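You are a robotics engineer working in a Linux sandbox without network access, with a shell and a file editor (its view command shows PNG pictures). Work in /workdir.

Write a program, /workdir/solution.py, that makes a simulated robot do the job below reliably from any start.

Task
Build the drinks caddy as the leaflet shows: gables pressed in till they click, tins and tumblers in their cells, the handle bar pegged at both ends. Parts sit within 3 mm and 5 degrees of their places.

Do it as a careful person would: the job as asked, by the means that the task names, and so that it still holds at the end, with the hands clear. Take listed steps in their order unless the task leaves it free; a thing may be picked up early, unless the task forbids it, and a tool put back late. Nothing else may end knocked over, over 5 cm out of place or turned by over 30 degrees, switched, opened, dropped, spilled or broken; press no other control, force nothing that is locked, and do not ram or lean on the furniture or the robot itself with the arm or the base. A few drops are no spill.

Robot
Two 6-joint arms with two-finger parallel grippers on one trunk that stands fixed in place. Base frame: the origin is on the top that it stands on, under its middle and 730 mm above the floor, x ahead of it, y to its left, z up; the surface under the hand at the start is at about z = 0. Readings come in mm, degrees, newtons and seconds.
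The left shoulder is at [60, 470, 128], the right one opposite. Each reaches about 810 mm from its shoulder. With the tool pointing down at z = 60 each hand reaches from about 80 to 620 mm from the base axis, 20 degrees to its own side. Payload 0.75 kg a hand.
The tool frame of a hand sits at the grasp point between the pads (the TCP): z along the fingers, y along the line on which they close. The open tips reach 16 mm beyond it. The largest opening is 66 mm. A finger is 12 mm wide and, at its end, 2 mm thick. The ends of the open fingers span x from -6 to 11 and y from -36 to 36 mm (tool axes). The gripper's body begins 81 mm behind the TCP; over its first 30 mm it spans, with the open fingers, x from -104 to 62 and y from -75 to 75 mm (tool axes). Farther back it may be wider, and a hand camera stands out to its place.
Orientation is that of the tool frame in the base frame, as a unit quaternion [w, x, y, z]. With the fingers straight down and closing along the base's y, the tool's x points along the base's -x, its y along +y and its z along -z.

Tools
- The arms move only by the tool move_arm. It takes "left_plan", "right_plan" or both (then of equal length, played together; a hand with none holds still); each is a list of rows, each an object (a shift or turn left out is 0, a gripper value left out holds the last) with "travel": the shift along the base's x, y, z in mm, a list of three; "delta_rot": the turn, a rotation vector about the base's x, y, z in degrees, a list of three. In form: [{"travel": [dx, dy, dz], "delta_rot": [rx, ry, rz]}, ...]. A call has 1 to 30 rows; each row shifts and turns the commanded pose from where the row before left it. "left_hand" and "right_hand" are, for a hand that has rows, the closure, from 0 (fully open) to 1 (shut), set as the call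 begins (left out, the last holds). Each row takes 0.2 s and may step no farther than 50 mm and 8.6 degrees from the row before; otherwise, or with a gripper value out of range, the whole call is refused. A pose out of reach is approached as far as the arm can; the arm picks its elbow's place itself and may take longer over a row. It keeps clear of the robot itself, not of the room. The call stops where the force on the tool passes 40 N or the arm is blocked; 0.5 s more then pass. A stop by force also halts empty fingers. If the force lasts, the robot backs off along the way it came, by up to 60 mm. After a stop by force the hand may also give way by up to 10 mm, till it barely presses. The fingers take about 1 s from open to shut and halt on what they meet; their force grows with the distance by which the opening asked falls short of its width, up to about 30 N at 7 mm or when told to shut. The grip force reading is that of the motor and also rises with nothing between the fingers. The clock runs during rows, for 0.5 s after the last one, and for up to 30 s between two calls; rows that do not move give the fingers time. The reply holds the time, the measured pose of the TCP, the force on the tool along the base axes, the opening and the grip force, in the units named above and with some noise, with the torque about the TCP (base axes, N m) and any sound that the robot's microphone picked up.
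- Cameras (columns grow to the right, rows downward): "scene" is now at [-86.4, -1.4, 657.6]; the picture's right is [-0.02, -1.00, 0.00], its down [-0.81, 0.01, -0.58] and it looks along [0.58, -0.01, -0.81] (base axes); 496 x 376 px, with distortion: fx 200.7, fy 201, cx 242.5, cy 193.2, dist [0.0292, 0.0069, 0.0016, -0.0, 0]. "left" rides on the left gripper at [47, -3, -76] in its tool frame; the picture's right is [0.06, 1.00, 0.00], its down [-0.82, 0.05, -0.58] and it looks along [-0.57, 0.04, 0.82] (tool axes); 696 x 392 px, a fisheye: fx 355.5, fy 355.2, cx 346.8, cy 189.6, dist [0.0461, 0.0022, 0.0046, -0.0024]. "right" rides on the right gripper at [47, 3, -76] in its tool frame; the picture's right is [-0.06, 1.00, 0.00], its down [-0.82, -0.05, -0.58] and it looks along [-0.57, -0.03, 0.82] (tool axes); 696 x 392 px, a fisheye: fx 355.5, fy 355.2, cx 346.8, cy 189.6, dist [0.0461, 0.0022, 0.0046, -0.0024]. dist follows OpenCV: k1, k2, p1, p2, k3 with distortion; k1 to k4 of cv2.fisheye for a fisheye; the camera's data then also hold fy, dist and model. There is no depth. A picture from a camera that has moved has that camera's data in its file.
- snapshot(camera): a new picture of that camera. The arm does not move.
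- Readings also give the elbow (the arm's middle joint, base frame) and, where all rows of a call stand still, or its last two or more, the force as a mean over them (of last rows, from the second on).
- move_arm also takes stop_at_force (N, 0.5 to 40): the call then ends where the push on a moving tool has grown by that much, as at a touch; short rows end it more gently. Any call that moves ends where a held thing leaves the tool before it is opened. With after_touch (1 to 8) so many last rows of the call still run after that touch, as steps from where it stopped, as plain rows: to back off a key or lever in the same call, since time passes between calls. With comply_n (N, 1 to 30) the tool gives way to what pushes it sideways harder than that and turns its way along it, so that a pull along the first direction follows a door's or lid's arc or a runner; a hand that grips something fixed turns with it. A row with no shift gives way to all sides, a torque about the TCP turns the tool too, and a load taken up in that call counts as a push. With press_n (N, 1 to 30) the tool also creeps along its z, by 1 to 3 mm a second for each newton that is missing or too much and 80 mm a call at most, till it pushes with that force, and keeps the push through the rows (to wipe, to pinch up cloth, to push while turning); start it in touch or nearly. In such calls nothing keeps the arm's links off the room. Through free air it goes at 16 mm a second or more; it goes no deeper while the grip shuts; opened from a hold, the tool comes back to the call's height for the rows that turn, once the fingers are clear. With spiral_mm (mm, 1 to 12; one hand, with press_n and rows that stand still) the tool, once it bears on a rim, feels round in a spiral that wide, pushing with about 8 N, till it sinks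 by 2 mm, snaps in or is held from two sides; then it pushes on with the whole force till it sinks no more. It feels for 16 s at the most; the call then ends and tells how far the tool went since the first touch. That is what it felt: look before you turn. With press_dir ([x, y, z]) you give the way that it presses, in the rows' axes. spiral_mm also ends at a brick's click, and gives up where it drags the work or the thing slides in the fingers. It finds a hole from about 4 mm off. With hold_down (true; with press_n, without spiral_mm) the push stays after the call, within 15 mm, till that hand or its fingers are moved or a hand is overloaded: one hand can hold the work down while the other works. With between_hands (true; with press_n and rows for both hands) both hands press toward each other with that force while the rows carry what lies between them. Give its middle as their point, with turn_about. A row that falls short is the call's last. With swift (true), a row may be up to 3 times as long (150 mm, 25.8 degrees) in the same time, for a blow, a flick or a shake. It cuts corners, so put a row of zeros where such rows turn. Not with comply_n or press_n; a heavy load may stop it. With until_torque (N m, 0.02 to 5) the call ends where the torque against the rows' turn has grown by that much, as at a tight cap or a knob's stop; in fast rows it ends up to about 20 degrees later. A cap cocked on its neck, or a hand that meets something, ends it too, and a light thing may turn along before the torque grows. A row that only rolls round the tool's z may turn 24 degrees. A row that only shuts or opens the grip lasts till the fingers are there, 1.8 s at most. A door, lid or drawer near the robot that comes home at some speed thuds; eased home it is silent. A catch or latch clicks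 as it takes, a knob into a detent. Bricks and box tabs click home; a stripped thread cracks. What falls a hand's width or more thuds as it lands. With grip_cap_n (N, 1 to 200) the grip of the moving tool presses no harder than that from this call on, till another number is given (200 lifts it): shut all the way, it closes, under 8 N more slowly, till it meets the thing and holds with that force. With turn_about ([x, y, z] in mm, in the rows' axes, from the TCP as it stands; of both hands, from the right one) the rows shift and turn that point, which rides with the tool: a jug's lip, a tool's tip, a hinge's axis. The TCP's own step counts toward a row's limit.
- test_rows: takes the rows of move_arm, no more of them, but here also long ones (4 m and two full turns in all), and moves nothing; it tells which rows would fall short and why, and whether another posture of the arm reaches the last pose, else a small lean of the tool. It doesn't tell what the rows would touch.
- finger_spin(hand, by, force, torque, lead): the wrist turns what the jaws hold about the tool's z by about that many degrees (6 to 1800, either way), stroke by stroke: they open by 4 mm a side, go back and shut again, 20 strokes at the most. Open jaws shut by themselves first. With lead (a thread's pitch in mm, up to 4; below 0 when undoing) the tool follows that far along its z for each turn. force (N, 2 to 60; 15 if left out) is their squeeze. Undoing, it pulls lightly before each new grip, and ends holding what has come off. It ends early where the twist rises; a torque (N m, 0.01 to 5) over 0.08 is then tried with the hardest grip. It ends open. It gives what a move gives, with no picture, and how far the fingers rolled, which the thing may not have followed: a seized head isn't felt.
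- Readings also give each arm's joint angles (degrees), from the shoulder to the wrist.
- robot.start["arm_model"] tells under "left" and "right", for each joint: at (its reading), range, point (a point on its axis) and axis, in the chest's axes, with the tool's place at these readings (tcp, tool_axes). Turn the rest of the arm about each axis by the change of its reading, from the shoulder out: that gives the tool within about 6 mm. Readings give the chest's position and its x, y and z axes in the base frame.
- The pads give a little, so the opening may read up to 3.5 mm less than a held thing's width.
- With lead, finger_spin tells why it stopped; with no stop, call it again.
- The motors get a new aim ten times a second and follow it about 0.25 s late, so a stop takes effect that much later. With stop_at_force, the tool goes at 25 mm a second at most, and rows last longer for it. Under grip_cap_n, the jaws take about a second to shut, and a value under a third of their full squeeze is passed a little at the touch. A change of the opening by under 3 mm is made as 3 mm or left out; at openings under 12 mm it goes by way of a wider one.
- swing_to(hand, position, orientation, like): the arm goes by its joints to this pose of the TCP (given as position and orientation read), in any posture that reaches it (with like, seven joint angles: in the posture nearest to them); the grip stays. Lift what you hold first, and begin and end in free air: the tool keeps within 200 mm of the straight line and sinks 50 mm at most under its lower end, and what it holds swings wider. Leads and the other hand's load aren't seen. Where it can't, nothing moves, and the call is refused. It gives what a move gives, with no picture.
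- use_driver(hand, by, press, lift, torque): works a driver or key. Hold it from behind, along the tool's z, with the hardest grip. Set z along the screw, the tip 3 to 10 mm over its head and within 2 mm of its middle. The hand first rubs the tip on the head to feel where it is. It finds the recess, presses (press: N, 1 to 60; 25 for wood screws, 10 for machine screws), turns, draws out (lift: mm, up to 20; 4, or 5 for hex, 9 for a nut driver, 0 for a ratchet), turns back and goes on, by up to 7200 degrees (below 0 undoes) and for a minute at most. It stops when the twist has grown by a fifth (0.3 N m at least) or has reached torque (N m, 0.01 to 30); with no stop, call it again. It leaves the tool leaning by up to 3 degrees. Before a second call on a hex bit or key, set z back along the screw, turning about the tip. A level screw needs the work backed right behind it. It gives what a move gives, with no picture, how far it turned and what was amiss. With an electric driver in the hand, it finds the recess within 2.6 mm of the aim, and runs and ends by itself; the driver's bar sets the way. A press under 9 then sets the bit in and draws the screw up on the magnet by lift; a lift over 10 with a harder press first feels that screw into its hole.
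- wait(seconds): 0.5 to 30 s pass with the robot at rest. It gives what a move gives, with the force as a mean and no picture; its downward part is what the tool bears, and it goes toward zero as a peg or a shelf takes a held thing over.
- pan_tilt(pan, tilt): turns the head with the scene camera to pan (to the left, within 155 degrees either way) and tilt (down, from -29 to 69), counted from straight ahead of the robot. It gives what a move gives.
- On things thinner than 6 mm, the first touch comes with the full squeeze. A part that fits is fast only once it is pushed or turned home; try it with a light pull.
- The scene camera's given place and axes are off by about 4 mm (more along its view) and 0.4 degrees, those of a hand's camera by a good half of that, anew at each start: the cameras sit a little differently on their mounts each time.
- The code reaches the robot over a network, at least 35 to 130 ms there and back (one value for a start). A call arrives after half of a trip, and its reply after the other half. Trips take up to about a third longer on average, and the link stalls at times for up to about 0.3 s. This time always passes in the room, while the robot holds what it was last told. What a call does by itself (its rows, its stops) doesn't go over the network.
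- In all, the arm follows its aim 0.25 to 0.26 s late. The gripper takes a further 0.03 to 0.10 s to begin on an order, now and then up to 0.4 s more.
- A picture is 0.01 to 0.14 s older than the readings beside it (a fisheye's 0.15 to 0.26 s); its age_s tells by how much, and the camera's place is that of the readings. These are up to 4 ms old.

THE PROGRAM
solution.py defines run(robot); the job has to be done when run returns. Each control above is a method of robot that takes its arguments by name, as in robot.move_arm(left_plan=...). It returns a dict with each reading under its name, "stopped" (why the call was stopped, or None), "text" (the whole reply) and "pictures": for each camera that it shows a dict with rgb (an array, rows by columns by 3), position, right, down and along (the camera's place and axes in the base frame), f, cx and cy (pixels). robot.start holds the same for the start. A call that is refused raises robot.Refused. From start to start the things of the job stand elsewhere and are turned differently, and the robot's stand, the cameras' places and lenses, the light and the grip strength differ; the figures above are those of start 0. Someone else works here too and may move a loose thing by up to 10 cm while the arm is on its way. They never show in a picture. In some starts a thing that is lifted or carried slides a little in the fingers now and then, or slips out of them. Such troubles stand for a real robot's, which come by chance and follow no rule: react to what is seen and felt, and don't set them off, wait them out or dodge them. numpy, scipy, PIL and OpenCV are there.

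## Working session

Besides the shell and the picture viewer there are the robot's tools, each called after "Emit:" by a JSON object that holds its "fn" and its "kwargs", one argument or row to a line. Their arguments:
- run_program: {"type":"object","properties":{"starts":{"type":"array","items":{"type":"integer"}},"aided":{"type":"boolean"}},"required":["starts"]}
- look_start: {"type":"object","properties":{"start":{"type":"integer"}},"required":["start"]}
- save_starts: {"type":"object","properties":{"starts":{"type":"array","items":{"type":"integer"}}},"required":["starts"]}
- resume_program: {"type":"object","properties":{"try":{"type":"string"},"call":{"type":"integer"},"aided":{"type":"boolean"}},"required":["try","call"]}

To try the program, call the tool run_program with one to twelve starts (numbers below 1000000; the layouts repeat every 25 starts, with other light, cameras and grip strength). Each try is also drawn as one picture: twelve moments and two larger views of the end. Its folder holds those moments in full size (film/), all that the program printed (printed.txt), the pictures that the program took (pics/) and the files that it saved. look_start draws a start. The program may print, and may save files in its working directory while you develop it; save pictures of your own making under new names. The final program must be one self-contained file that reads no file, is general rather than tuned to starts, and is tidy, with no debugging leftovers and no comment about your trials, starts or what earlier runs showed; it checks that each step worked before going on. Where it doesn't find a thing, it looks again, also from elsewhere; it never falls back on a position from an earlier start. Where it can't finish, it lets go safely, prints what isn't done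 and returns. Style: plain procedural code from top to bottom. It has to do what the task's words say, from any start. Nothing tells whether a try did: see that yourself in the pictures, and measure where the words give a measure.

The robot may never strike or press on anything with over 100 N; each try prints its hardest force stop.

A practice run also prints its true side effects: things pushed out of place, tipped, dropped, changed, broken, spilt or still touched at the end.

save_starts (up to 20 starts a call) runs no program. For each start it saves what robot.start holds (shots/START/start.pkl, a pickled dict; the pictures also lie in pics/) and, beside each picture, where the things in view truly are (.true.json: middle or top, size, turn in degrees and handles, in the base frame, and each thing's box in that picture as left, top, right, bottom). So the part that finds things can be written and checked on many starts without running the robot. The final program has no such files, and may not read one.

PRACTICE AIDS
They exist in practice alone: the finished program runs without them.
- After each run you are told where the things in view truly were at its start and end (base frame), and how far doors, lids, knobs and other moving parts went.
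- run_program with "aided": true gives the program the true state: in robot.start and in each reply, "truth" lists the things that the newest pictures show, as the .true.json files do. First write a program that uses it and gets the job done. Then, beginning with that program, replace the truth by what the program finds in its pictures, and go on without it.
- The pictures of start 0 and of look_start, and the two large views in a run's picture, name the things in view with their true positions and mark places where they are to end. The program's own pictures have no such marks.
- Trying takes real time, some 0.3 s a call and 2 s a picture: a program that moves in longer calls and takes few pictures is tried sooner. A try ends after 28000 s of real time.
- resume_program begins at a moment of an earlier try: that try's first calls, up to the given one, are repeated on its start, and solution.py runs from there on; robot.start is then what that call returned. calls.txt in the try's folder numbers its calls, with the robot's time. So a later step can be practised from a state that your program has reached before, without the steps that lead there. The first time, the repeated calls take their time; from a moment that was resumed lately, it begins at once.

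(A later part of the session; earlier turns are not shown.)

```bash
cd /workdir && cat src/g_planning.py
```

```text
# ---------------------------------------------------------------- choosing holds
#
# A grip is the tool's pose in a part's frame. Of each kind's sets of grips, the first is the one with
# which it is set in; the others serve to pick it up where it lies awkwardly, and to hand it over.

PAD = np.array([2.5, 0.0, 10.0])
TILTS = (0, 15, -15, 30, -30, 45, -45)
ALL_ROUND = range(-150, 181, 30)
ACROSS_Z = (rx(90), rx(90) @ rz(180))
ACROSS_X = (rx(90) @ rz(90), rx(90) @ rz(-90))


def grip_set(width, opening, spots, tilts, frames=(np.eye(3),)):
    """Grips that close along a frame's y and lean about it, with the middle of the pads on one of the spots."""
    choices = list(itertools.product(np.array(spots, float), tilts, frames))
    return Record(width=width, opening=opening,
                  grips=np.array([pose(spot, frame @ ry(tilt) @ DOWN) @ pose(-PAD) for spot, tilt, frame in choices]),
                  costs=np.array([0.3 * min(60, abs(tilt - tilts[0])) + 0.4 * norm(np.abs(spot) - np.abs(spots[0]))
                                  for spot, tilt, _ in choices]))


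def handling(way, gates, slack, hover, step, *sets):
    """The way out of a kind's seat; how far out it passes narrow openings, and how far off it may be there;
    how far before the first it is measured; the turns that leave it the same; and its sets of grips."""
    return Record(way=np.array(way, float), gates=gates, slack=slack, hover=hover, sets=sets, round=step < 180,
                  turns=np.array([pose(R=rz(angle)) for angle in range(0, 360, step)]))


def face_spots(xs, zs):
    return [(side * x, 0, z) for z in zs for x in xs for side in ((1, -1) if x else (1,))]


def board_handling(gate, slack, hover, spots, edge_spots):
    return handling(UP, [gate], slack, hover, 180, grip_set(6, 24, spots, TILTS),
                    grip_set(50, 64, [(x, -5, 25) for x in edge_spots], (0, 20, -20), ACROSS_Z),
                    grip_set(6, 24, face_spots((14, 50), (17, 33)), ALL_ROUND))


def can_handling(height):
    return handling(UP, [50], 2.5, 45, 15, grip_set(53, 66, face_spots([0], (height - 16, height - 9)), TILTS + (60, -60)),
                    grip_set(50, 66, face_spots([0], (18, 44, 70)), ALL_ROUND))


HANDLING = {
    "divider": board_handling(11, 1.0, 20, face_spots((14, 30, 45), (22, 33)), (13, -13)),
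    "gable": handling(UP, [11], 1.0, 20, 180, grip_set(6, 24, face_spots([0], [90]), TILTS),
                      grip_set(42, 60, [(0, -5, 128)], (0, 20, -20), ACROSS_X),
                      grip_set(6, 24, face_spots((0, 20), (20, 60, 100)) + face_spots([52], [25]), ALL_ROUND)),
    "middle rail": board_handling(25, 1.5, 45, face_spots((0, 12, 52), [33]), (0, 55, -55)),
    "side rail": board_handling(25, 1.5, 45, face_spots((0, 12, 55), [33]), (0, 60, -60)),
    "orange tin": can_handling(88), "lemon tin": can_handling(88), "berry tin": can_handling(88),
    "tumbler": can_handling(84),
    "bar": handling([-1, 0, 0], [228, 30], 1.6, 20, 180, grip_set(16, 36, [(-115, 0, 3)], (-35, -25, -45)),
                    grip_set(16, 36, face_spots((0, 60), [2]), TILTS), grip_set(16, 36, [(0, -2, 0)], TILTS, ACROSS_Z)),
    "peg": handling(UP, [30], 0.9, 20, 15, grip_set(16, 28, face_spots([0], (17, 20, 13)), TILTS + (60, -60, 90, -90)),
                    grip_set(52, 64, [(0, -2, 0), (0, -3.5, 0)], (0, 15, -15), ACROSS_Z),
                    grip_set(6, 16, face_spots([0], [-10]), ALL_ROUND)),
}
SEATS = {
    "divider": [pose([x, 0, 0], rz(90)) for x in (-33, 33)],
    "gable": [pose([x, 0, 0], rz(90)) for x in (-99, 99)],
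    "middle rail": [pose()],
    "side rail": [pose([0, y, 0]) for y in (-66, 66)],
    "orange tin": [pose([-66, 33, 0])], "lemon tin": [pose([0, 33, 0])], "berry tin": [pose([66, 33, 0])],
    "tumbler": [pose([x, -33, 0]) for x in (-66, 0, 66)],
    "bar": [pose([0, 0, HOLE_HEIGHT])],
    "peg": [pose([x, 0, HOLE_HEIGHT + 4]) for x in (-111, 111)],
}
CANS = ("orange tin", "lemon tin", "berry tin", "tumbler")
LEAST_ROOM = 1.0
HANDOVER_COST = 40.0
PALM_CORNERS = np.array([[0, -77, -70], [0, 77, -70], [64, 0, -80], [-106, 0, -82], [-106, 0, -138], [0, 0, -200], [0, 0, 0]])


def pick_poses(part, grips):
    """For each grip and turn: the tool's poses before the grasp, at it, and after the lift."""
    T = part.T @ HANDLING[part.kind].turns @ grips[:, None]
    return np.stack([T @ pose(-50 * UP), T, pose(45 * UP) @ T], 2)


def place_poses(kind, seat, grips):
    """For each grip and turn: the tool's poses from before the entry to the seat, and after letting go."""
    rules = HANDLING[kind]
    shorts = np.linspace(rules.gates[0] + rules.hover, 0, 2 + rules.gates[0] // 70)
    poses = [seat @ rules.turns @ pose(short * rules.way) @ grips[:, None] for short in shorts]
    return np.stack(poses + [poses[-1] @ pose(-35 * UP)], 2)


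def reach_costs(job, arm, poses):
    """The postures for rows of poses, and for each row a cost that grows near the joints' limits.

    It is infinite where the arm cannot get there, or would plainly meet the room or the head's post."""
    paths = postures(arm, poses)
    spare = spare_of(paths).min(-1)
    swing, raised = np.radians(paths[..., 0]), np.radians(paths[..., 1])
    bend = SHOULDER[arm.hand][:2] + ELBOW[2] * np.sin(raised)[..., None] * np.stack([np.cos(swing), np.sin(swing)], -1)
    palm = poses[..., None, :3, 3] + PALM_CORNERS @ np.swapaxes(poses[..., :3, :3], -1, -2)
    free = (bend @ WALL_WAYS.T < job.walls - BEND_RADIUS - 4).all(-1)
    free &= (((palm[..., 0] > 60) | (np.abs(palm[..., 1]) > 60)) & (above_ground(job, palm) > 5)).all(-1)
    smooth = np.abs(np.diff(paths, axis=-2)).max((-1, -2), initial=0) < 45
    return paths, np.where((spare > 3) & smooth & free.all(-1), 150 / np.maximum(spare - 1, 1), np.inf)


def best_row(job, arm, poses, points, bodies):
    """The cost and the number of the row of poses that is easiest to reach and leaves most room."""
    paths, costs = reach_costs(job, arm, poses)
    best = (np.inf, 0)
    for row in np.argsort(costs):
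        if costs[row] >= best[0]:
            break
        room = clearance(job, arm, paths[row], points, bodies, 10)
        if room > LEAST_ROOM:
            best = min(best, (costs[row] + 60 / room - 6, row))
    return best


def fits_round(part, grip, opening):
    return depth_in(part.shape, apply(grip, hand_points(opening))).min() > LEAST_ROOM


def pick_choice(job, arm, part, hold, number, ignored=()):
    """How an arm would pick a part up with one of a set's grips, and at what cost."""
    grip, cost, row = hold.grips[number], np.inf, 0
    if fits_round(part, grip, hold.opening):
        cost, row = best_row(job, arm, pick_poses(part, grip[None])[0], hand_points(hold.opening),
                             fixed_obstacles(job, [part, *ignored]))
    return Record(cost=cost + hold.costs[number], part=part, arm=arm, hold=hold, grip=grip, turn=HANDLING[part.kind].turns[row])


def place_choice(job, arm, part, seat, grip):
    """What it costs to set a part in with a grip, and how it is best turned in its seat."""
    rules = HANDLING[part.kind]
    cost, row = best_row(job, arm, place_poses(part.kind, job.floor.T @ seat, grip[None])[0],
                         hand_points(rules.sets[0].width + 4), fixed_obstacles(job, [part]))
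    return Record(cost=cost, turn=rules.turns[row])


def cheapest(bounds, evaluate):
    """The cheapest of some choices, from lower bounds of their costs and a function for the whole; None if none will do."""
    best = Record(cost=np.inf)
    for bound, *choice in sorted(bounds, key=lambda item: item[0]):
        if bound >= best.cost:
            break
        best = min(best, evaluate(*choice), key=lambda found: found.cost)
    return best if best.cost < np.inf else None


def with_cost(choice, more):
    return Record(**dict(vars(choice), cost=choice.cost + more))


def plan_direct(job, part, seat):
    """The best way for one arm to pick a part up and set it into a seat."""
    hold = HANDLING[part.kind].sets[0]
    picks, places = pick_poses(part, hold.grips), place_poses(part.kind, job.floor.T @ seat, hold.grips)

    def evaluate(arm, number):
        pick = pick_choice(job, arm, part, hold, number)
        return with_cost(pick, place_choice(job, arm, part, seat, pick.grip).cost if pick.cost < np.inf else 0)

    return cheapest([(cost, arm, number) for arm in job.arms.values() for number, cost in enumerate(
        hold.costs + reach_costs(job, arm, picks)[1].min(1) + reach_costs(job, arm, places)[1].min(1))], evaluate)


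def finishing_costs(job, arm, part, seat):
    """For each set of grips: what is left to do once an arm holds a part with each of them."""
    sets = HANDLING[part.kind].sets
    costs = [hold.costs + 2 * HANDOVER_COST for hold in sets]
    for number, grip in enumerate(sets[0].grips):
        costs[0][number] = sets[0].costs[number] + min(2 * HANDOVER_COST, place_choice(job, arm, part, seat, grip).cost)
    return costs


def taking_over(part, giver_hold, giver_grip, costs):
    """The best grip for the other hand on a held part, given the costs of each set's grips; None if there is none."""
    rules = HANDLING[part.kind]
    giver = gripper_bodies(giver_grip, giver_hold.width)
    giver += [body for back in (0, 15, 30) for body in gripper_bodies(giver_grip @ pose(-back * UP), giver_hold.width + 6)[:2]]
    turns, bounds = rules.turns[::1 + rules.round], []

    def rooms(points, grips):
        points = (points @ np.swapaxes(grips[..., :3, :3], -1, -2) + grips[..., None, :3, 3]).reshape(-1, 3)
        depths = np.min([depth_in(body.shape, apply(inverse(body.T), points)) for body in giver], axis=0)
        return depths.reshape(grips.shape[:-2] + (-1,)).min(-1)

    def evaluate(hold, number, turn, cost):
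        grip, points = turn @ hold.grips[number], hand_points(hold.opening)
        points = np.vstack([points, points - 20 * UP, points - 40 * UP, hand_points(hold.width)])
        room = min(12, rooms(points, grip)) if fits_round(part, grip, hold.opening) else 0
        return Record(cost=cost + 60 / room - 5 if room > 2.5 else np.inf, hold=hold, grip=hold.grips[number], turn=turn)

    for hold, set_costs in zip(rules.sets, costs):
        grips = turns @ hold.grips[:, None]
        totals = set_costs[:, None] + 8 * (1 + grips[..., :3, 2] @ giver_grip[:3, 2])
        for number, row in np.argwhere(rooms(hand_points(hold.opening)[::9], grips) > 2.5):
            bounds.append((totals[number, row], hold, number, turns[row], totals[number, row]))
    return cheapest(bounds, evaluate)


def plan_handover(job, part, seat):
    """The best way to pick a part up so that the other arm can take it over."""
    rules, bounds = HANDLING[part.kind], []
    for arm in job.arms.values():
        picks = [hold.costs + reach_costs(job, arm, pick_poses(part, hold.grips))[1].min(1) for hold in rules.sets]
        if min(costs.min() for costs in picks) < np.inf:
            rest = finishing_costs(job, job.arms[OTHER[arm.hand]], part, seat)
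            bounds += [(cost + rest[0].min() + HANDOVER_COST, arm, hold, number, rest)
                       for hold, costs in zip(rules.sets, picks) for number, cost in enumerate(costs)]

    def evaluate(arm, hold, number, rest):
        pick = pick_choice(job, arm, part, hold, number)
        over = taking_over(part, hold, pick.grip, rest) if pick.cost < np.inf else None
        return with_cost(pick, HANDOVER_COST + over.cost if over else np.inf)

    return cheapest(bounds, evaluate)


def plan_transfer(job, part, seat):
    """The best arm, grip and turn for picking up a part that is to go into a seat; None if there is none."""
    plan = plan_direct(job, part, seat)
    if plan is None or plan.cost > HANDOVER_COST + 30:
        plan = min(filter(None, (plan, plan_handover(job, part, seat))), key=lambda plan: plan.cost, default=None)
    if plan:
        plan.seat = seat
    return plan


def plan_meeting(job, giver, taker, taker_grip):
    """The pose of a held part at which both arms are at ease while it changes hands; None if there is none."""
    part, bodies = giver.holds, fixed_obstacles(job, [giver.holds])
    random = np.random.default_rng(4)
    T = np.tile(np.eye(4), (6000, 1, 1))
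    T[:, :3, :3] = Rotation.from_quat(random.normal(size=(len(T), 4))).as_matrix()
    middles = random.uniform([240, -120, 150], [460, 200, 280], (len(T), 3))
    T[:, :3, 3] = middles - T[:, :3, :3] @ (giver.grip + taker_grip)[:3, 3] / 2
    rows = [np.stack([T @ grip, T @ grip @ pose(-50 * UP)], 1) for grip in (giver.grip, taker_grip)]
    (giving, costs), (taking, more) = (reach_costs(job, arm, poses) for arm, poses in zip((giver, taker), rows))
    over_caddy = (np.abs(apply(inverse(job.floor.T), middles)[:, :2]) < [140, 105]).all(1)
    costs = costs + more + 0.05 * middles[:, 2] + 8 * over_caddy + 0.02 * np.abs(giving[:, 0] - giver.q).max(1)
    for row in np.argsort(costs)[:min(80, np.isfinite(costs).sum())]:
        links = arm_bodies(Record(**dict(vars(giver), q=giving[row, 0])))[3:]
        if min(clearance(job, giver, giving[row], hand_points(giver.opening, part, giver.grip), bodies),
               clearance(job, taker, taking[row], hand_points(FULL_OPENING), bodies + links)) >= job.margin + 5:
            return T[row]
    return None


# ---------------------------------------------------------------- choosing where the caddy stands

OUTLINE = SHAPES["floor"].marks[SHAPES["floor"].marks[:, 2] < -11.9][::3]
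FINE = 4.0


def flat_poses(spots):
    """Poses of the caddy from rows of x, y and heading."""
    T = np.tile(pose(12 * UP), spots.shape[:-1] + (1, 1))
    T[..., :2, 3] = spots[..., :2]
    T[..., :3, :3] = Rotation.from_rotvec(spots.reshape(-1, 3)[:, 2:] * UP, degrees=True).as_matrix().reshape(T[..., :3, :3].shape)
    return T


def free_table(job):
    """For each spot of the table: how far it is to the nearest thing other than the caddy."""
    taken = cv2.resize(np.uint8(job.heights > 0), None, fx=CELL / FINE, fy=CELL / FINE, interpolation=cv2.INTER_NEAREST)
    outlines = [apply(body.T, body.shape.corners) for body in fixed_obstacles(job, group_of(job, job.floor))]
    for corners in outlines + [round_piece((100, 0)) + shoulder for shoulder in SHOULDER.values()]:
        cv2.fillConvexPoly(taken, cv2.convexHull(np.int32(((corners[:, :2] - CORNER) / FINE).round()[:, ::-1])), 1)
    return np.float32(ndimage.distance_transform_edt(1 - taken) * FINE)


def room_on_table(free, spots):
    T = flat_poses(spots)
    points = T[..., None, :2, 3] + OUTLINE[:, :2] @ np.swapaxes(T[..., :2, :2], -1, -2)
    return sample(free, (points.reshape(-1, len(OUTLINE), 2) - CORNER)[..., ::-1] / FINE).min(1).reshape(spots.shape[:-1])


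def stand_picks(job, part):
    """For each arm: the cost of picking a part up with each of its first grips, once the parts before it are gone."""
    kinds, hold = list(SEATS), HANDLING[part.kind].sets[0]
    gone = [body for body in job.bodies if body.kind in kinds[:kinds.index(part.kind) + 1] or body is job.floor]
    return [np.array([pick_choice(job, arm, part, hold, number, gone).cost for number in range(len(hold.grips))])
            for arm in job.arms.values()]


def stand_places(job, kind, seat, stands):
    """For each arm, pose of the caddy and first grip: roughly what it costs to set a part into a seat."""
    rules, kinds = HANDLING[kind], list(SEATS)
    rows = place_poses(kind, seat, rules.sets[0].grips)[:, ::1 + 2 * rules.round]
    built = [new_body(other, T) for other in kinds[:kinds.index(kind) + 1] for T in SEATS[other] if norm(gap(T, seat)[:3]) > 1]
    points = hand_points(rules.sets[0].width + 4)
    costs = np.full((2, len(stands), len(rows)), np.inf)
    for number, row in itertools.product(range(len(rows)), range(rows.shape[1])):
        balls = np.vstack([apply(T, points) for T in rows[number, row]])
        if room_for(NOWHERE, balls, np.zeros(len(balls)), built, 2 * LEAST_ROOM) > LEAST_ROOM:
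            for arm, arm_costs in zip(job.arms.values(), costs):
                found = reach_costs(job, arm, stands[:, None] @ rows[number, row, :-1])[1]
                arm_costs[:, number] = np.minimum(arm_costs[:, number], found)
    return costs


def open_seats(job, kind):
    return [seat for seat in job.seats[kind] if not any(body.done and body.seat is seat for body in job.bodies)]


def loose_parts(job, kind):
    return [body for body in placed_bodies(job) if body.kind == kind and not body.done]


def work_costs(job, kind, stands):
    """For each pose of the caddy: how hard it would be to put in the loose parts of a kind."""
    parts, seats, hold = loose_parts(job, kind), open_seats(job, kind), HANDLING[kind].sets[0]
    if not seats:
        return np.zeros(len(stands))
    places = [stand_places(job, kind, seat, stands) for seat in seats]
    costs = np.array([[np.minimum(HANDOVER_COST + 25 + (place + hold.costs).min((0, 2)), 250) for place in places]] * len(seats))
    for i, part in enumerate(parts):
        picks = np.array(stand_picks(job, part))
        costs[i] = np.minimum(costs[i], [(place + picks[:, None]).min((0, 2)) for place in places])
    return np.min([sum(costs[i, j] ** 2 for i, j in enumerate(order)) for order in itertools.permutations(range(len(seats)))], axis=0)


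def next_transfer(job, kind):
    """The plan for the part of a kind that is best put in next; None if there is none."""
    parts, seats = loose_parts(job, kind), open_seats(job, kind)
    plans = [[plan_transfer(job, part, seat) for seat in seats] for part in parts]
    orders = [[plans[i][j] for i, j in enumerate(order)] for order in itertools.permutations(range(len(seats)), len(parts))]
    best = min(orders, key=lambda order: sum(plan.cost if plan else 200 for plan in order), default=[])
    return min(filter(None, best), key=lambda plan: plan.cost, default=None)


def spot_of(T):
    return np.r_[T[:2, 3], heading(T[:3, 0])]


def drag_route(free, start, goal, spots):
    """The places on the roomiest way, with one bend, along which the caddy can slide to a goal; None if there is none."""
    bends = np.vstack([(start + goal) / 2, spots[np.random.default_rng(3).permutation(len(spots))[:300]]])
    bends[:, 2] = bends[0, 2] + wrap(bends[:, 2] - bends[0, 2], 180)
    shares = np.linspace(0, 1, 9)[1:, None]
    ways = np.concatenate([start + (bends[:, None] - start) * shares, bends[:, None] + (goal - bends[:, None]) * shares], 1)
    room = room_on_table(free, ways).min(1)
    length = (np.linalg.norm((bends - start) * [1, 1, 2], axis=1) + np.linalg.norm((goal - bends) * [1, 1, 2], axis=1))
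    best = np.argmax(np.minimum(room, 20) - length / 25 - 100 * (room < min(10, room_on_table(free, start[None])[0] - 1)))
    return ways[best] if room[best] >= min(10, room_on_table(free, start[None])[0] - 1) else None


def better_stands(job):
    """Ways to slide the caddy to where the rest of the job is clearly easier, best first."""
    free, here = free_table(job), spot_of(job.floor.T)
    spots = np.array(list(itertools.product(range(190, 360, 20), range(-60, 260, 20), range(-90, 90, 10))), float)
    spots = np.vstack([here, spots[room_on_table(free, spots) > 16]])
    spots[:, 2] = here[2] + wrap(spots[:, 2] - here[2], 180)
    halves = (0,) if any(body.done and body.kind in CANS for body in job.bodies) else (0, 180)
    costs = np.min([sum(work_costs(job, kind, flat_poses(spots + [0, 0, half])) for kind in CANS) for half in halves], axis=0)
    costs += sum(work_costs(job, kind, flat_poses(spots)) for kind in SEATS if kind not in CANS)
    costs[1:] += 500 + 3 * np.linalg.norm((spots[1:] - here) * [1, 1, 2], axis=1)
    for number in np.argsort(costs)[:40]:
        if number == 0:
            return
        way = drag_route(free, here, spots[number], spots)
        if way is not None:
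            yield way
```

```bash
cd /workdir && cat src/h_measuring.py src/i_handling.py src/k_job.py; cat dev/hook.py dev/x4.py dev/build.py lg
```

```text
# ---------------------------------------------------------------- measuring with the hand cameras

PLAY = {"divider": [0.3, 0.3, 0.3, 1.2, 0.2, 0.2], "gable": [0.3, 0.3, 0.3, 1, 0.2, 0.2],
        "middle rail": [0.3, 0.3, 0.3, 0.5, 0.2, 0.1], "side rail": [0.3, 0.3, 0.3, 0.5, 0.2, 0.1],
        "bar": [0.7, 0.3, 0.3, 1, 0.1, 0.1], "peg": [0.5, 0.5, 1, 1, 1, 0]}
CAN_PLAY, RACK_PLAY = [1, 1, 0.3, 0.2, 0.2, 0], [3, 0.5, 0.3, 1.5, 0.2, 0.4]
SEEN = 0.25


def group_freedoms(job, base, doubt):
    """How a thing on the table, and each part that it carries, may be off."""
    group = group_of(job, base)
    swing = 1.5 * math.degrees(doubt / norm(base.shape.high - base.shape.low))
    askew = base.kind == "peg" or lean(base.T) > 3
    rise, tilt = (doubt, swing) if askew else (max(1, 0.3 * doubt), max(0.2, 0.04 * doubt))
    middle = pose(apply(base.T, (base.shape.low + base.shape.high) / 2))
    whole = freedom([doubt, doubt, rise, tilt, tilt, swing * (askew or base.kind not in CANS)], group, frame=middle)
    return [whole] + [freedom(PLAY.get(part.kind, CAN_PLAY) if part.done else RACK_PLAY, [part]) for part in group[1:]]


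def reaches_for(views, T, doubt):
    """How many pixels to either side of its expected place an edge is looked for, round by round."""
    grain = min(norm(T[:3, 3] - view.T[:3, 3]) / view.focus[0] for view in views)
    return int(min(30, max(6, 2.5 * doubt / grain))), 4, 3


def refine(job, base, views, doubt, tries=0):
    """Fits a thing and what it carries to pictures. The second picture's camera may be off against the first."""
    freedoms = group_freedoms(job, base, doubt)
    freedoms += [freedom([2, 2, 2, 0.4, 0.4, 0.4], views=[view], frame=base.T) for view in views[1:]]
    return fit_widely(views, group_of(job, base), placed_bodies(job), freedoms, reaches_for(views, base.T, doubt), tries)


def hidden_share(eye, points, bodies):
    distances = np.linalg.norm(points - eye, axis=1)
    return (cast(bodies, eye, unit(points - eye))[0] < distances - 2).mean()


def look_at(job, arm, part, choices, aside=True):
    """A picture from one of some viewpoints that is cheap and from which little of a part is hidden."""
    points = apply(part.T, part.shape.marks[::1 + len(part.shape.marks) // 50])
    others = [body for body in placed_bodies(job) if body is not part] + ([] if aside else arm_bodies(job.arms[OTHER[arm.hand]]))
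    choices = sorted(choices, key=lambda choice: choice.cost)[:80]
    return look_from(job, arm, choices, lambda c: c.cost + 60 * hidden_share((c.T @ arm.camera)[:3, 3], points, others), aside)


def inspect(job, arm, part, near):
    """A picture of a part from a slanting viewpoint that lies near a posture."""
    choices = viewpoints(job, arm, apply(part.T, part.shape.marks).mean(0), (50, 65), (210, 250, 300))
    for choice in choices:
        choice.cost = 0.3 * np.abs(choice.q - near).max() + 0.1 * choice.distance
        if not HANDLING[part.kind].round:
            choice.cost += 40 * abs(abs(rz(choice.azimuth)[:, 0] @ part.T[:3, 1]) - 0.7)
    return look_at(job, arm, part, choices)


def watch(job, arm, focus):
    """A picture from the other hand, brought to where it sees the held part and a point from the side."""
    watcher = job.arms[OTHER[arm.hand]]
    choices = viewpoints(job, watcher, focus, (20, 35, 50), (180, 220, 270, 330), range(0, 360, 15))
    for choice in choices:
        across = abs(rz(choice.azimuth)[:, 0] @ tool(arm)[:3, 1])
        choice.cost = 0.05 * effort(watcher, choice.q) + 0.15 * choice.distance + 50 * (1 - across) + 0.5 * abs(choice.dip - 35)
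    return look_at(job, watcher, arm.holds, choices, aside=False)


def slip_freedom(arm, doubt):
    """How a held part may have slid between the pads."""
    return freedom([doubt, 0.3, doubt, 0.7, doubt, 0.7], [arm.holds], frame=tool(arm) @ pose(PAD))


def measure_hold(job, arm, doubt, watched=None):
    """Measures the caddy and the held part against the hand that holds it, with both hand cameras."""
    part, views = arm.holds, [look(job, arm.hand), watched or look(job, OTHER[arm.hand])]
    freedoms = [slip_freedom(arm, doubt), freedom([3, 3, 3, 0.5, 0.5, 0.5], views=views[1:], frame=job.floor.T)]
    freedoms += group_freedoms(job, job.floor, doubt)
    result = fit_widely(views, group_of(job, job.floor) + [part], placed_bodies(job), freedoms, (int(4 + 3 * doubt), 4, 3))
    arm.grip = inverse(part.T) @ tool(arm)
    return result


def measure_offer(job, giver, doubt):
    """Measures a held part against the hand that is to take it over."""
    part, views = giver.holds, [look(job, OTHER[giver.hand]), look(job, giver.hand)]
    freedoms = [slip_freedom(giver, doubt), freedom([2, 2, 2, 0.5, 0.5, 0.5], [part], views[1:], tool(giver))]
    result = fit_widely(views, [part], placed_bodies(job), freedoms, (int(8 + 4 * doubt), 4, 3))
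    giver.grip = inverse(part.T) @ tool(giver)
    return result


# ---------------------------------------------------------------- searching with the hand cameras

def views_of(job, spot):
    """Two pictures of a spot from above, from places well apart."""
    arm = min(job.arms.values(), key=lambda arm: norm(spot - SHOULDER[arm.hand]))
    choices = viewpoints(job, arm, spot, (55, 70, 85), (270, 320))
    first = look_from(job, arm, choices, lambda c: 0.1 * effort(arm, c.q) + abs(c.dip - 75) + 0.1 * c.distance)

    def cost(choice):
        apart = norm((choice.T @ arm.camera)[:3, 3] - first.T[:3, 3])
        return 0.1 * effort(arm, choice.q) + 0.3 * abs(apart - 140) + 0.5 * abs(choice.dip - 75) + 0.1 * choice.distance

    return [first, look_from(job, arm, choices, cost)]


def find_in_views(job, part, views, spot, radius):
    """Looks for a part, lying anyhow, in pictures of a spot; tells whether it was found."""
    low, high = [spot[0] - radius, spot[1] - radius, 0], [spot[0] + radius, spot[1] + radius, 70]
    found = []
    for part.T, _ in hunt(views, [new_body(part.kind, np.eye(4))], low, high, placed_bodies(job), resting=False, count=4):
        refine(job, part, views, 5)
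        found.append((support(refine(job, part, views, 2), part), part.T))
    best = max(found, key=lambda item: item[0], default=(0, None))
    part.T = best[1] if best[0] > 0.45 else None
    return part.T is not None


def search(job, parts, spots):
    """Looks round some spots, one after the other, till those parts are found."""
    for spot in spots:
        if all(part.T is not None for part in parts):
            return
        try:
            views = views_of(job, spot)
        except NoWay:
            continue
        for part in parts:
            if part.T is None and not find_in_views(job, part, views, spot, 200):
                break


# ---------------------------------------------------------------- taking and handing over

def grasp(job, arm, part, hold, grip):
    """Goes the last stretch to a part and shuts the fingers on it."""
    set_opening(job, arm, hold.opening)
    target = part.T @ grip
    for back, pace in ((24, 12), (8, 8), (0, 4)):
        stopped = go(job, arm, target @ pose(-back * UP), pace)["stopped"]
        off = gap(np.eye(4), inverse(target) @ tool(arm))
        if stopped or off[2] + back < -4:
            raise Trouble(f"the fingers met something on their way to the {part.kind}")
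    set_opening(job, arm, 0)
    if abs(arm.opening - (hold.width - 1.5)) > 3.5:
        raise Trouble(f"the fingers did not get the {part.kind}")
    arm.holds, arm.hold, arm.grip = part, hold, grip @ twist(off * [1, 0, 1, 0, 1, 0])
    part.base, part.done = None, False


def confirm(job, part, view, doubt):
    """Fits a loose part to a picture; where it does not show, it counts as lost."""
    before = part.T
    if support(refine(job, part.base or part, [view], doubt), part) < SEEN:
        part.T = before
        lose(part)
        raise Trouble(f"the {part.kind} is not where it was")


def take(job, plan):
    arm, part = plan.arm, plan.part
    confirm(job, part, inspect(job, arm, part, postures(arm, part.T @ plan.turn @ plan.grip)), 8)
    reach(job, arm, part.T @ plan.turn @ plan.grip @ pose(-50 * UP))
    confirm(job, part, look(job, arm.hand), 2)
    part.T = part.T @ plan.turn
    grasp(job, arm, part, plan.hold, plan.grip)
    go(job, arm, shifted(tool(arm), 45 * UP), 10, free=False)


def let_go(job, arm):
    arm.holds = None
    set_opening(job, arm, arm.opening + 7)
    go(job, arm, tool(arm) @ pose(-35 * UP), 10, free=False, still=2)


def hand_over(job, giver, seat):
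    """Passes the held part to the other hand, in the grip that brings it nearest to its seat; returns that arm."""
    part, taker = giver.holds, job.arms[OTHER[giver.hand]]
    over = taking_over(part, giver.hold, giver.grip, finishing_costs(job, taker, part, seat))
    meeting = plan_meeting(job, giver, taker, over.turn @ over.grip) if over else None
    if meeting is None:
        raise Trouble(f"the {part.kind} cannot change hands")
    reach(job, giver, meeting @ giver.grip)
    giver.grip = inverse(over.turn) @ giver.grip
    carry(giver)
    travel(job, taker, part.T @ over.grip @ pose(-50 * UP), **closure(taker, FULL_OPENING))
    for doubt in (4, 1.5):
        if support(measure_offer(job, giver, doubt), part) < SEEN:
            raise Trouble(f"the {part.kind} does not show in the fingers")
        go(job, taker, part.T @ over.grip @ pose(-40 * UP), 8, still=2)
    grasp(job, taker, part, over.hold, over.grip)
    let_go(job, giver)
    return taker


# ---------------------------------------------------------------- setting in

def parts_of(job, *kinds):
    return [body for body in job.bodies if body.kind in kinds]


def goal(job, part, seat):
    """Where a part is to end. A peg goes where the bar's hole is."""
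    if part.kind != "peg":
        return job.floor.T @ seat
    bar = apply(inverse(job.floor.T), parts_of(job, "bar")[0].T[:3, 3])
    return job.floor.T @ pose(bar * [1, 0, 0]) @ seat


def offset(job, part, seat):
    """How far a part is short of its seat, and how far its leading end is off to the side."""
    way = HANDLING[part.kind].way
    T = inverse(goal(job, part, seat)) @ part.T
    end = -way * (-part.shape.corners @ way).max()
    off = apply(T, end) - end
    return off @ way, norm(off - (off @ way) * way)


def seated_tool(job, arm, seat, short):
    """The tool's pose with the held part that far short of its seat."""
    return goal(job, arm.holds, seat) @ pose(short * HANDLING[arm.holds.kind].way) @ arm.grip


def advance(job, arm, seat, short, pace, free=False):
    """Leads the held part along its way; tells by how much it stays behind."""
    go(job, arm, seated_tool(job, arm, seat, short), pace, free=free)
    return offset(job, arm.holds, seat)[0] - short


def pass_gate(job, arm, seat, gate):
    """Brings the held part through a narrow opening: it is measured before it, and drawn back where it meets the rim."""
    rules = HANDLING[arm.holds.kind]
    free, across = gate == rules.gates[0], np.cross(rules.way, [0, 1, 0])
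    for attempt in range(7):
        advance(job, arm, seat, gate + 8, 8, free)
        measure_hold(job, arm, 1.5)
        aimed = seat @ pose((attempt > 2) * turn(90 * attempt * rules.way) @ across)
        for beyond in (4.5, 2, 5, 2, 5, 2):
            advance(job, arm, aimed, gate + beyond, 3, free)
            if beyond == 2 and offset(job, arm.holds, aimed)[1] < rules.slack:
                break
        if advance(job, arm, aimed, gate - 6, 3) < 3.5:
            return
    raise Trouble(f"the {arm.holds.kind} does not go in")


def press_till_click(job, arm):
    for force in (6, 12, 18, 24, 30):
        reading = bear_on(job, arm, -force * UP)
        if "click" in reading["text"] or reading["stopped"]:
            break
    bear_on(job, arm, 0 * UP)
    return "click" in reading["text"]


def set_in(job, arm, seat):
    """Leads the held part into its seat, and checks that it is there."""
    part, rules = arm.holds, HANDLING[arm.holds.kind]
    reach(job, arm, seated_tool(job, arm, seat, rules.gates[0] + rules.hover))
    measure_hold(job, arm, 4, watch(job, arm, apply(job.floor.T @ seat, rules.gates[-1] * rules.way)))
    for gate in rules.gates:
        pass_gate(job, arm, seat, gate)
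    if part.kind in CANS:
        advance(job, arm, seat, 6, 8, free=True)
        measure_hold(job, arm, 1.5)
        advance(job, arm, seat, 3, 3, free=True)
    advance(job, arm, seat, 3 if part.kind == "bar" else -1.5, 4)
    if part.kind == "gable":
        press_till_click(job, arm)
    measure_hold(job, arm, 1.5)
    if part.kind == "peg":
        draw_bar_home(job, arm, seat)


def draw_bar_home(job, arm, seat):
    """Slides the bar, by the peg that is in it, till the peg's head meets the gable."""
    bar, before = parts_of(job, "bar")[0], arm.holds.T[:3, 3]
    if not any(peg.done for peg in parts_of(job, "peg")):
        inward = -np.sign(seat[0, 3]) * job.floor.T[:3, 0]
        go(job, arm, shifted(job.floor.T @ seat @ arm.grip, inward), 2, free=False)
        bar.T = shifted(bar.T, (arm.holds.T[:3, 3] - before) @ inward * inward)


def slide_caddy(job, arm):
    """Slides the caddy, by the board that has just been set in, to where the rest of the job is easier."""
    hold = inverse(job.floor.T) @ tool(arm)
    bodies, points = fixed_obstacles(job, group_of(job, job.floor)), hand_points(arm.opening)
    for way in better_stands(job):
        stops = [tool(arm)] + [shifted(T, (job.floor.T[2, 3] - T[2, 3] - 2) * UP) @ hold for T in flat_poses(way[[7, 15]])]
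        try:
            path = [q for A, B in zip(stops, stops[1:]) for q in line(arm, A, B, 8)]
        except NoWay:
            continue
        if spare_of(np.array(path)).min() > 4 and clearance(job, arm, path[::2], points, bodies) > 5:
            park(job, job.arms[OTHER[arm.hand]])
            follow(job, arm, path, still=2, free=False)
            put_group(job, job.floor, tool(arm) @ inverse(hold))
            return True
    return False


# ---------------------------------------------------------------- the job

def new_job(robot):
    job = Record(robot=robot, arms={hand: new_arm(hand, robot.start) for hand in HANDS}, bodies=[], margin=30.0,
                 gains={camera: [] for camera in HANDS + ("scene",)}, head_error=np.eye(4), slid=False,
                 calibration=np.zeros(39), seats=dict(SEATS), heights=np.zeros((110, 180)), walls=np.array([700.0, 570, 900]))

    def add(kind, base=None, seat=None):
        job.bodies.append(Record(kind=kind, shape=SHAPES[kind], T=None, base=base, seat=seat, done=False, last_spot=None))
        return job.bodies[-1]

    job.floor = add("floor")
    job.racks = [add("plate rack"), add("rail rack")]
    for kind, y in zip(("divider", "divider", "gable", "gable"), PLATE_SLOTS):
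        add(kind, job.racks[0], pose([0, y, 21]))
    for kind, y in zip(("middle rail", "side rail", "side rail"), RAIL_SLOTS):
        add(kind, job.racks[1], pose([0, y, 10]))
    for kind in ("bar", "orange tin", "lemon tin", "berry tin", "tumbler", "tumbler", "tumbler", "peg", "peg"):
        add(kind)
    return job


def choose_tin_side(job):
    """The empty caddy is the same both ways round; the tins get the row that is easier to reach."""
    stands = np.array([job.floor.T, job.floor.T @ pose(R=rz(180))])
    if np.argmin(sum(work_costs(job, kind, stands) for kind in CANS)):
        job.seats.update({kind: [pose(-seat[:3, 3]) for seat in job.seats[kind]] for kind in CANS})


def put_in(job, kind):
    """Puts one more part of a kind into the caddy."""
    plan = next_transfer(job, kind)
    if plan is None:
        raise Trouble(f"no arm can get at the {kind}")
    arm, part, seat = plan.arm, plan.part, plan.seat
    take(job, plan)
    for _ in range(4):
        place = place_choice(job, arm, part, seat, arm.grip)
        if arm.hold is HANDLING[kind].sets[0] and place.cost < 2 * HANDOVER_COST:
            break
        arm = hand_over(job, arm, seat)
    else:
        raise Trouble(f"no arm can take the {kind} to its place")
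    set_in(job, arm, seat @ place.turn)
    part.done, part.base, part.seat = True, job.floor, seat
    if kind == "divider" and not job.slid:
        job.slid = slide_caddy(job, arm)
    let_go(job, arm)
    refine(job, job.floor, [look(job, arm.hand)], 3)
import sys; sys.path.insert(0,'/workdir/dev')
import dbg,time,traceback,pickle
cv2.setNumThreads(1)
DBG=Record(n=0,job=None,t=0)
def P(*a):
    with open('log.txt','a') as f: print('[%d %.0f]'%(DBG.job.robot.n,DBG.t),*a,file=f)
def show(view,res,scale=2,gain=1.15):
    im=cv2.resize((view.rgb*gain).clip(0,255).astype(np.uint8),None,fx=scale,fy=scale,interpolation=cv2.INTER_CUBIC)
    for m in res.marks:
        if m.view is view:
            for u,h in zip(project(view,m.points),m.hits):
                cv2.circle(im,tuple(int(c) for c in np.round(((u+.5)*scale-.5)*16)),14,(0,255,255) if h else (255,0,255),-1,cv2.LINE_AA,4)
    return im[::-1,::-1].copy() if view.fisheye else im
_fit=fit
def fit(views,bodies,scene,freedoms,*a,**k):
    r=_fit(views,bodies,scene,freedoms,*a,**k); DBG.n+=1
    who=sys._getframe(1).f_code.co_name; os.makedirs('fits',exist_ok=True)
    for i,v in enumerate(views): cv2.imwrite('fits/%03d_%d_%s.jpg'%(DBG.n,i,who),show(v,r)[...,::-1],[cv2.IMWRITE_JPEG_QUALITY,88])
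    P('fit',DBG.n,who,' '.join('%s %.2f'%(b.kind,support(r,b)) for b in bodies),'maxerr %.1f'%np.abs(r.errors).max())
    return r
_take=take_reading
def take_reading(job,r):
    DBG.t=r['t']
    if r['stopped']: P('STOP',r['stopped'][:150])
    for k in r:
        if not (k.startswith(('left','right','chest','head pan')) or k in ('t','stopped','text','pictures')): P('KEY',k,r[k])
    for l in r['text'].split('\n'):
        if 'click' in l or 'thud' in l: P('TEXT',l[:200])
    return _take(job,r)
_look=look
def look(job,camera):
    v=_look(job,camera)
    job.robot.note(T=v.T,screens=[(b.kind,b.T) for b in v.screens],qs={h:a.q+a.offsets for h,a in job.arms.items()},bases={h:a.base for h,a in job.arms.items()},op={h:a.opening for h,a in job.arms.items()},gain=np.median(job.gains[camera][-9:],axis=0),bodies=[(b.kind,b.T) for b in job.bodies],who=sys._getframe(1).f_code.co_name)
    return v
_new_job=new_job
def new_job(robot):
    DBG.job=_new_job(dbg.Log(robot)); return DBG.job
def checkpoint(job):
    robot=job.robot; job.robot=None
    shapes={id(s):k for k,s in SHAPES.items()}
    for b in job.bodies: b.shape=None
    keep={h:a.hold for h,a in job.arms.items()}
    for a in job.arms.values(): a.hold=[h is a.hold for h in HANDLING[a.holds.kind].sets].index(True) if a.holds else None
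    pickle.dump(job,open('cp_%d.pkl'%(robot.n+DBG.off),'wb')); job.robot=robot
    for h,a in job.arms.items(): a.hold=keep[h]
    for b in job.bodies: b.shape=SHAPES[b.kind]
    P('checkpoint',robot.n+DBG.off)
DBG.off=0
def start_job(robot):
    if robot.start['t']>0:
        f=open('/workdir/dev/resume.txt').read().strip(); DBG.off=int(f.split('cp_')[1][:-4])
        log=dbg.Log(robot); job=DBG.job=pickle.load(open(f,'rb')); job.robot=log
        for b in job.bodies: b.shape=SHAPES[b.kind]
        for a in job.arms.values(): a.hold=HANDLING[a.holds.kind].sets[a.hold] if a.holds else None
        return job
    job=new_job(robot); survey(job); P('walls',job.walls,[(b.kind,None if b.T is None else b.T[:2,3].round()) for b in job.bodies if b.base is None])
    calibrate(job); job.margin=15
    for h,a in job.arms.items(): P(h,a.offsets,gap(np.eye(4),a.mount),a.lag)
    checkpoint(job)
    return job
def rel(job,part,seat):
    T=inverse(goal(job,part,seat))@part.T; return np.r_[T[:3,3],turn_vector(T[:3,:3])].round(1)
_advance=advance
def advance(job,arm,seat,short,pace,free=False):
    r=_advance(job,arm,seat,short,pace,free); P('  at',short,rel(job,arm.holds,seat),arm.force); DBG.seat=seat; return r
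_bear=bear_on
def bear_on(job,arm,force):
    r=_bear(job,arm,force); P('  bear',force,rel(job,arm.holds,DBG.seat),arm.force); return r
_mh=measure_hold
def measure_hold(job,arm,doubt,watched=None):
    g=arm.grip; f=job.floor.T; r=_mh(job,arm,doubt,watched); P('  held moved',gap(g,arm.grip).round(1),'floor',gap(f,job.floor.T).round(1)); return r
_grasp=grasp
def grasp(job,arm,part,hold,grip):
    P('grasp',part.kind,arm.hand,hold.width,(part.T[:3,3]).round(1),'lean %.0f'%lean(part.T),'tool',(part.T@grip)[:3,2]); _grasp(job,arm,part,hold,grip); P('  got',gap(grip,arm.grip).round(1),arm.opening)
def run(robot):
  job=start_job(robot)
  try:
    pegs=parts_of(job,'peg')
    if not any(b.done for b in job.bodies):
        search(job,pegs,[apply(job.racks[1].T,[0,0,20])]); P('pegs',[None if p.T is None else (p.T[:3,3].round(),p.T[:3,2]) for p in pegs])
    for kind in SEATS:
        if kind=='orange tin' and open_seats(job,kind): choose_tin_side(job)
        if kind=='peg':
            for p in pegs:
                if not p.done: p.T=None
            search(job,pegs,[apply(job.racks[1].T,[x,y,20]) for x,y in ((0,0),(120,80),(-120,80))]); P('pegs',[None if p.T is None else (p.T[:3,3].round(),p.T[:3,2]) for p in pegs])
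        while open_seats(job,kind):
            P('====',kind); put_in(job,kind)
            P('after',[(b.kind[:3],rel(job,b,b.seat)[:3]) for b in job.bodies if b.done and b.kind==kind],spot_of(job.floor.T)); checkpoint(job)
    for a in job.arms.values(): park(job,a)
  except Exception: P(traceback.format_exc()); checkpoint(job)
import sys; sys.path.insert(0,'/workdir/dev')
from dbg import source
s=source()
if len(sys.argv)>1:
    s="import os\nos.environ['OMP_NUM_THREADS']=os.environ['OPENBLAS_NUM_THREADS']='1'\n"+s+'\n\n'+open('/workdir/dev/hook.py').read()+'\n'.join(open(f).read() for f in sys.argv[1:] if f!='-')
open('/workdir/solution.py','w').write(s); compile(s,'s','exec')
#!/bin/bash
# lg RUN pattern-start [lines]
f=$(ls -d /workdir/runs/$1*|head -1)/log.txt
grep -v -E "joints allow|^ +[~^]+$" $f | sed -n "/$2/,\$p" | sed -e 's/  */ /g' -e 's/\.\([] ]\)/\1/g' -e 's/\[ /[/g' -e 's/array//g' | cut -c1-170 | head -n ${3:-30}
```

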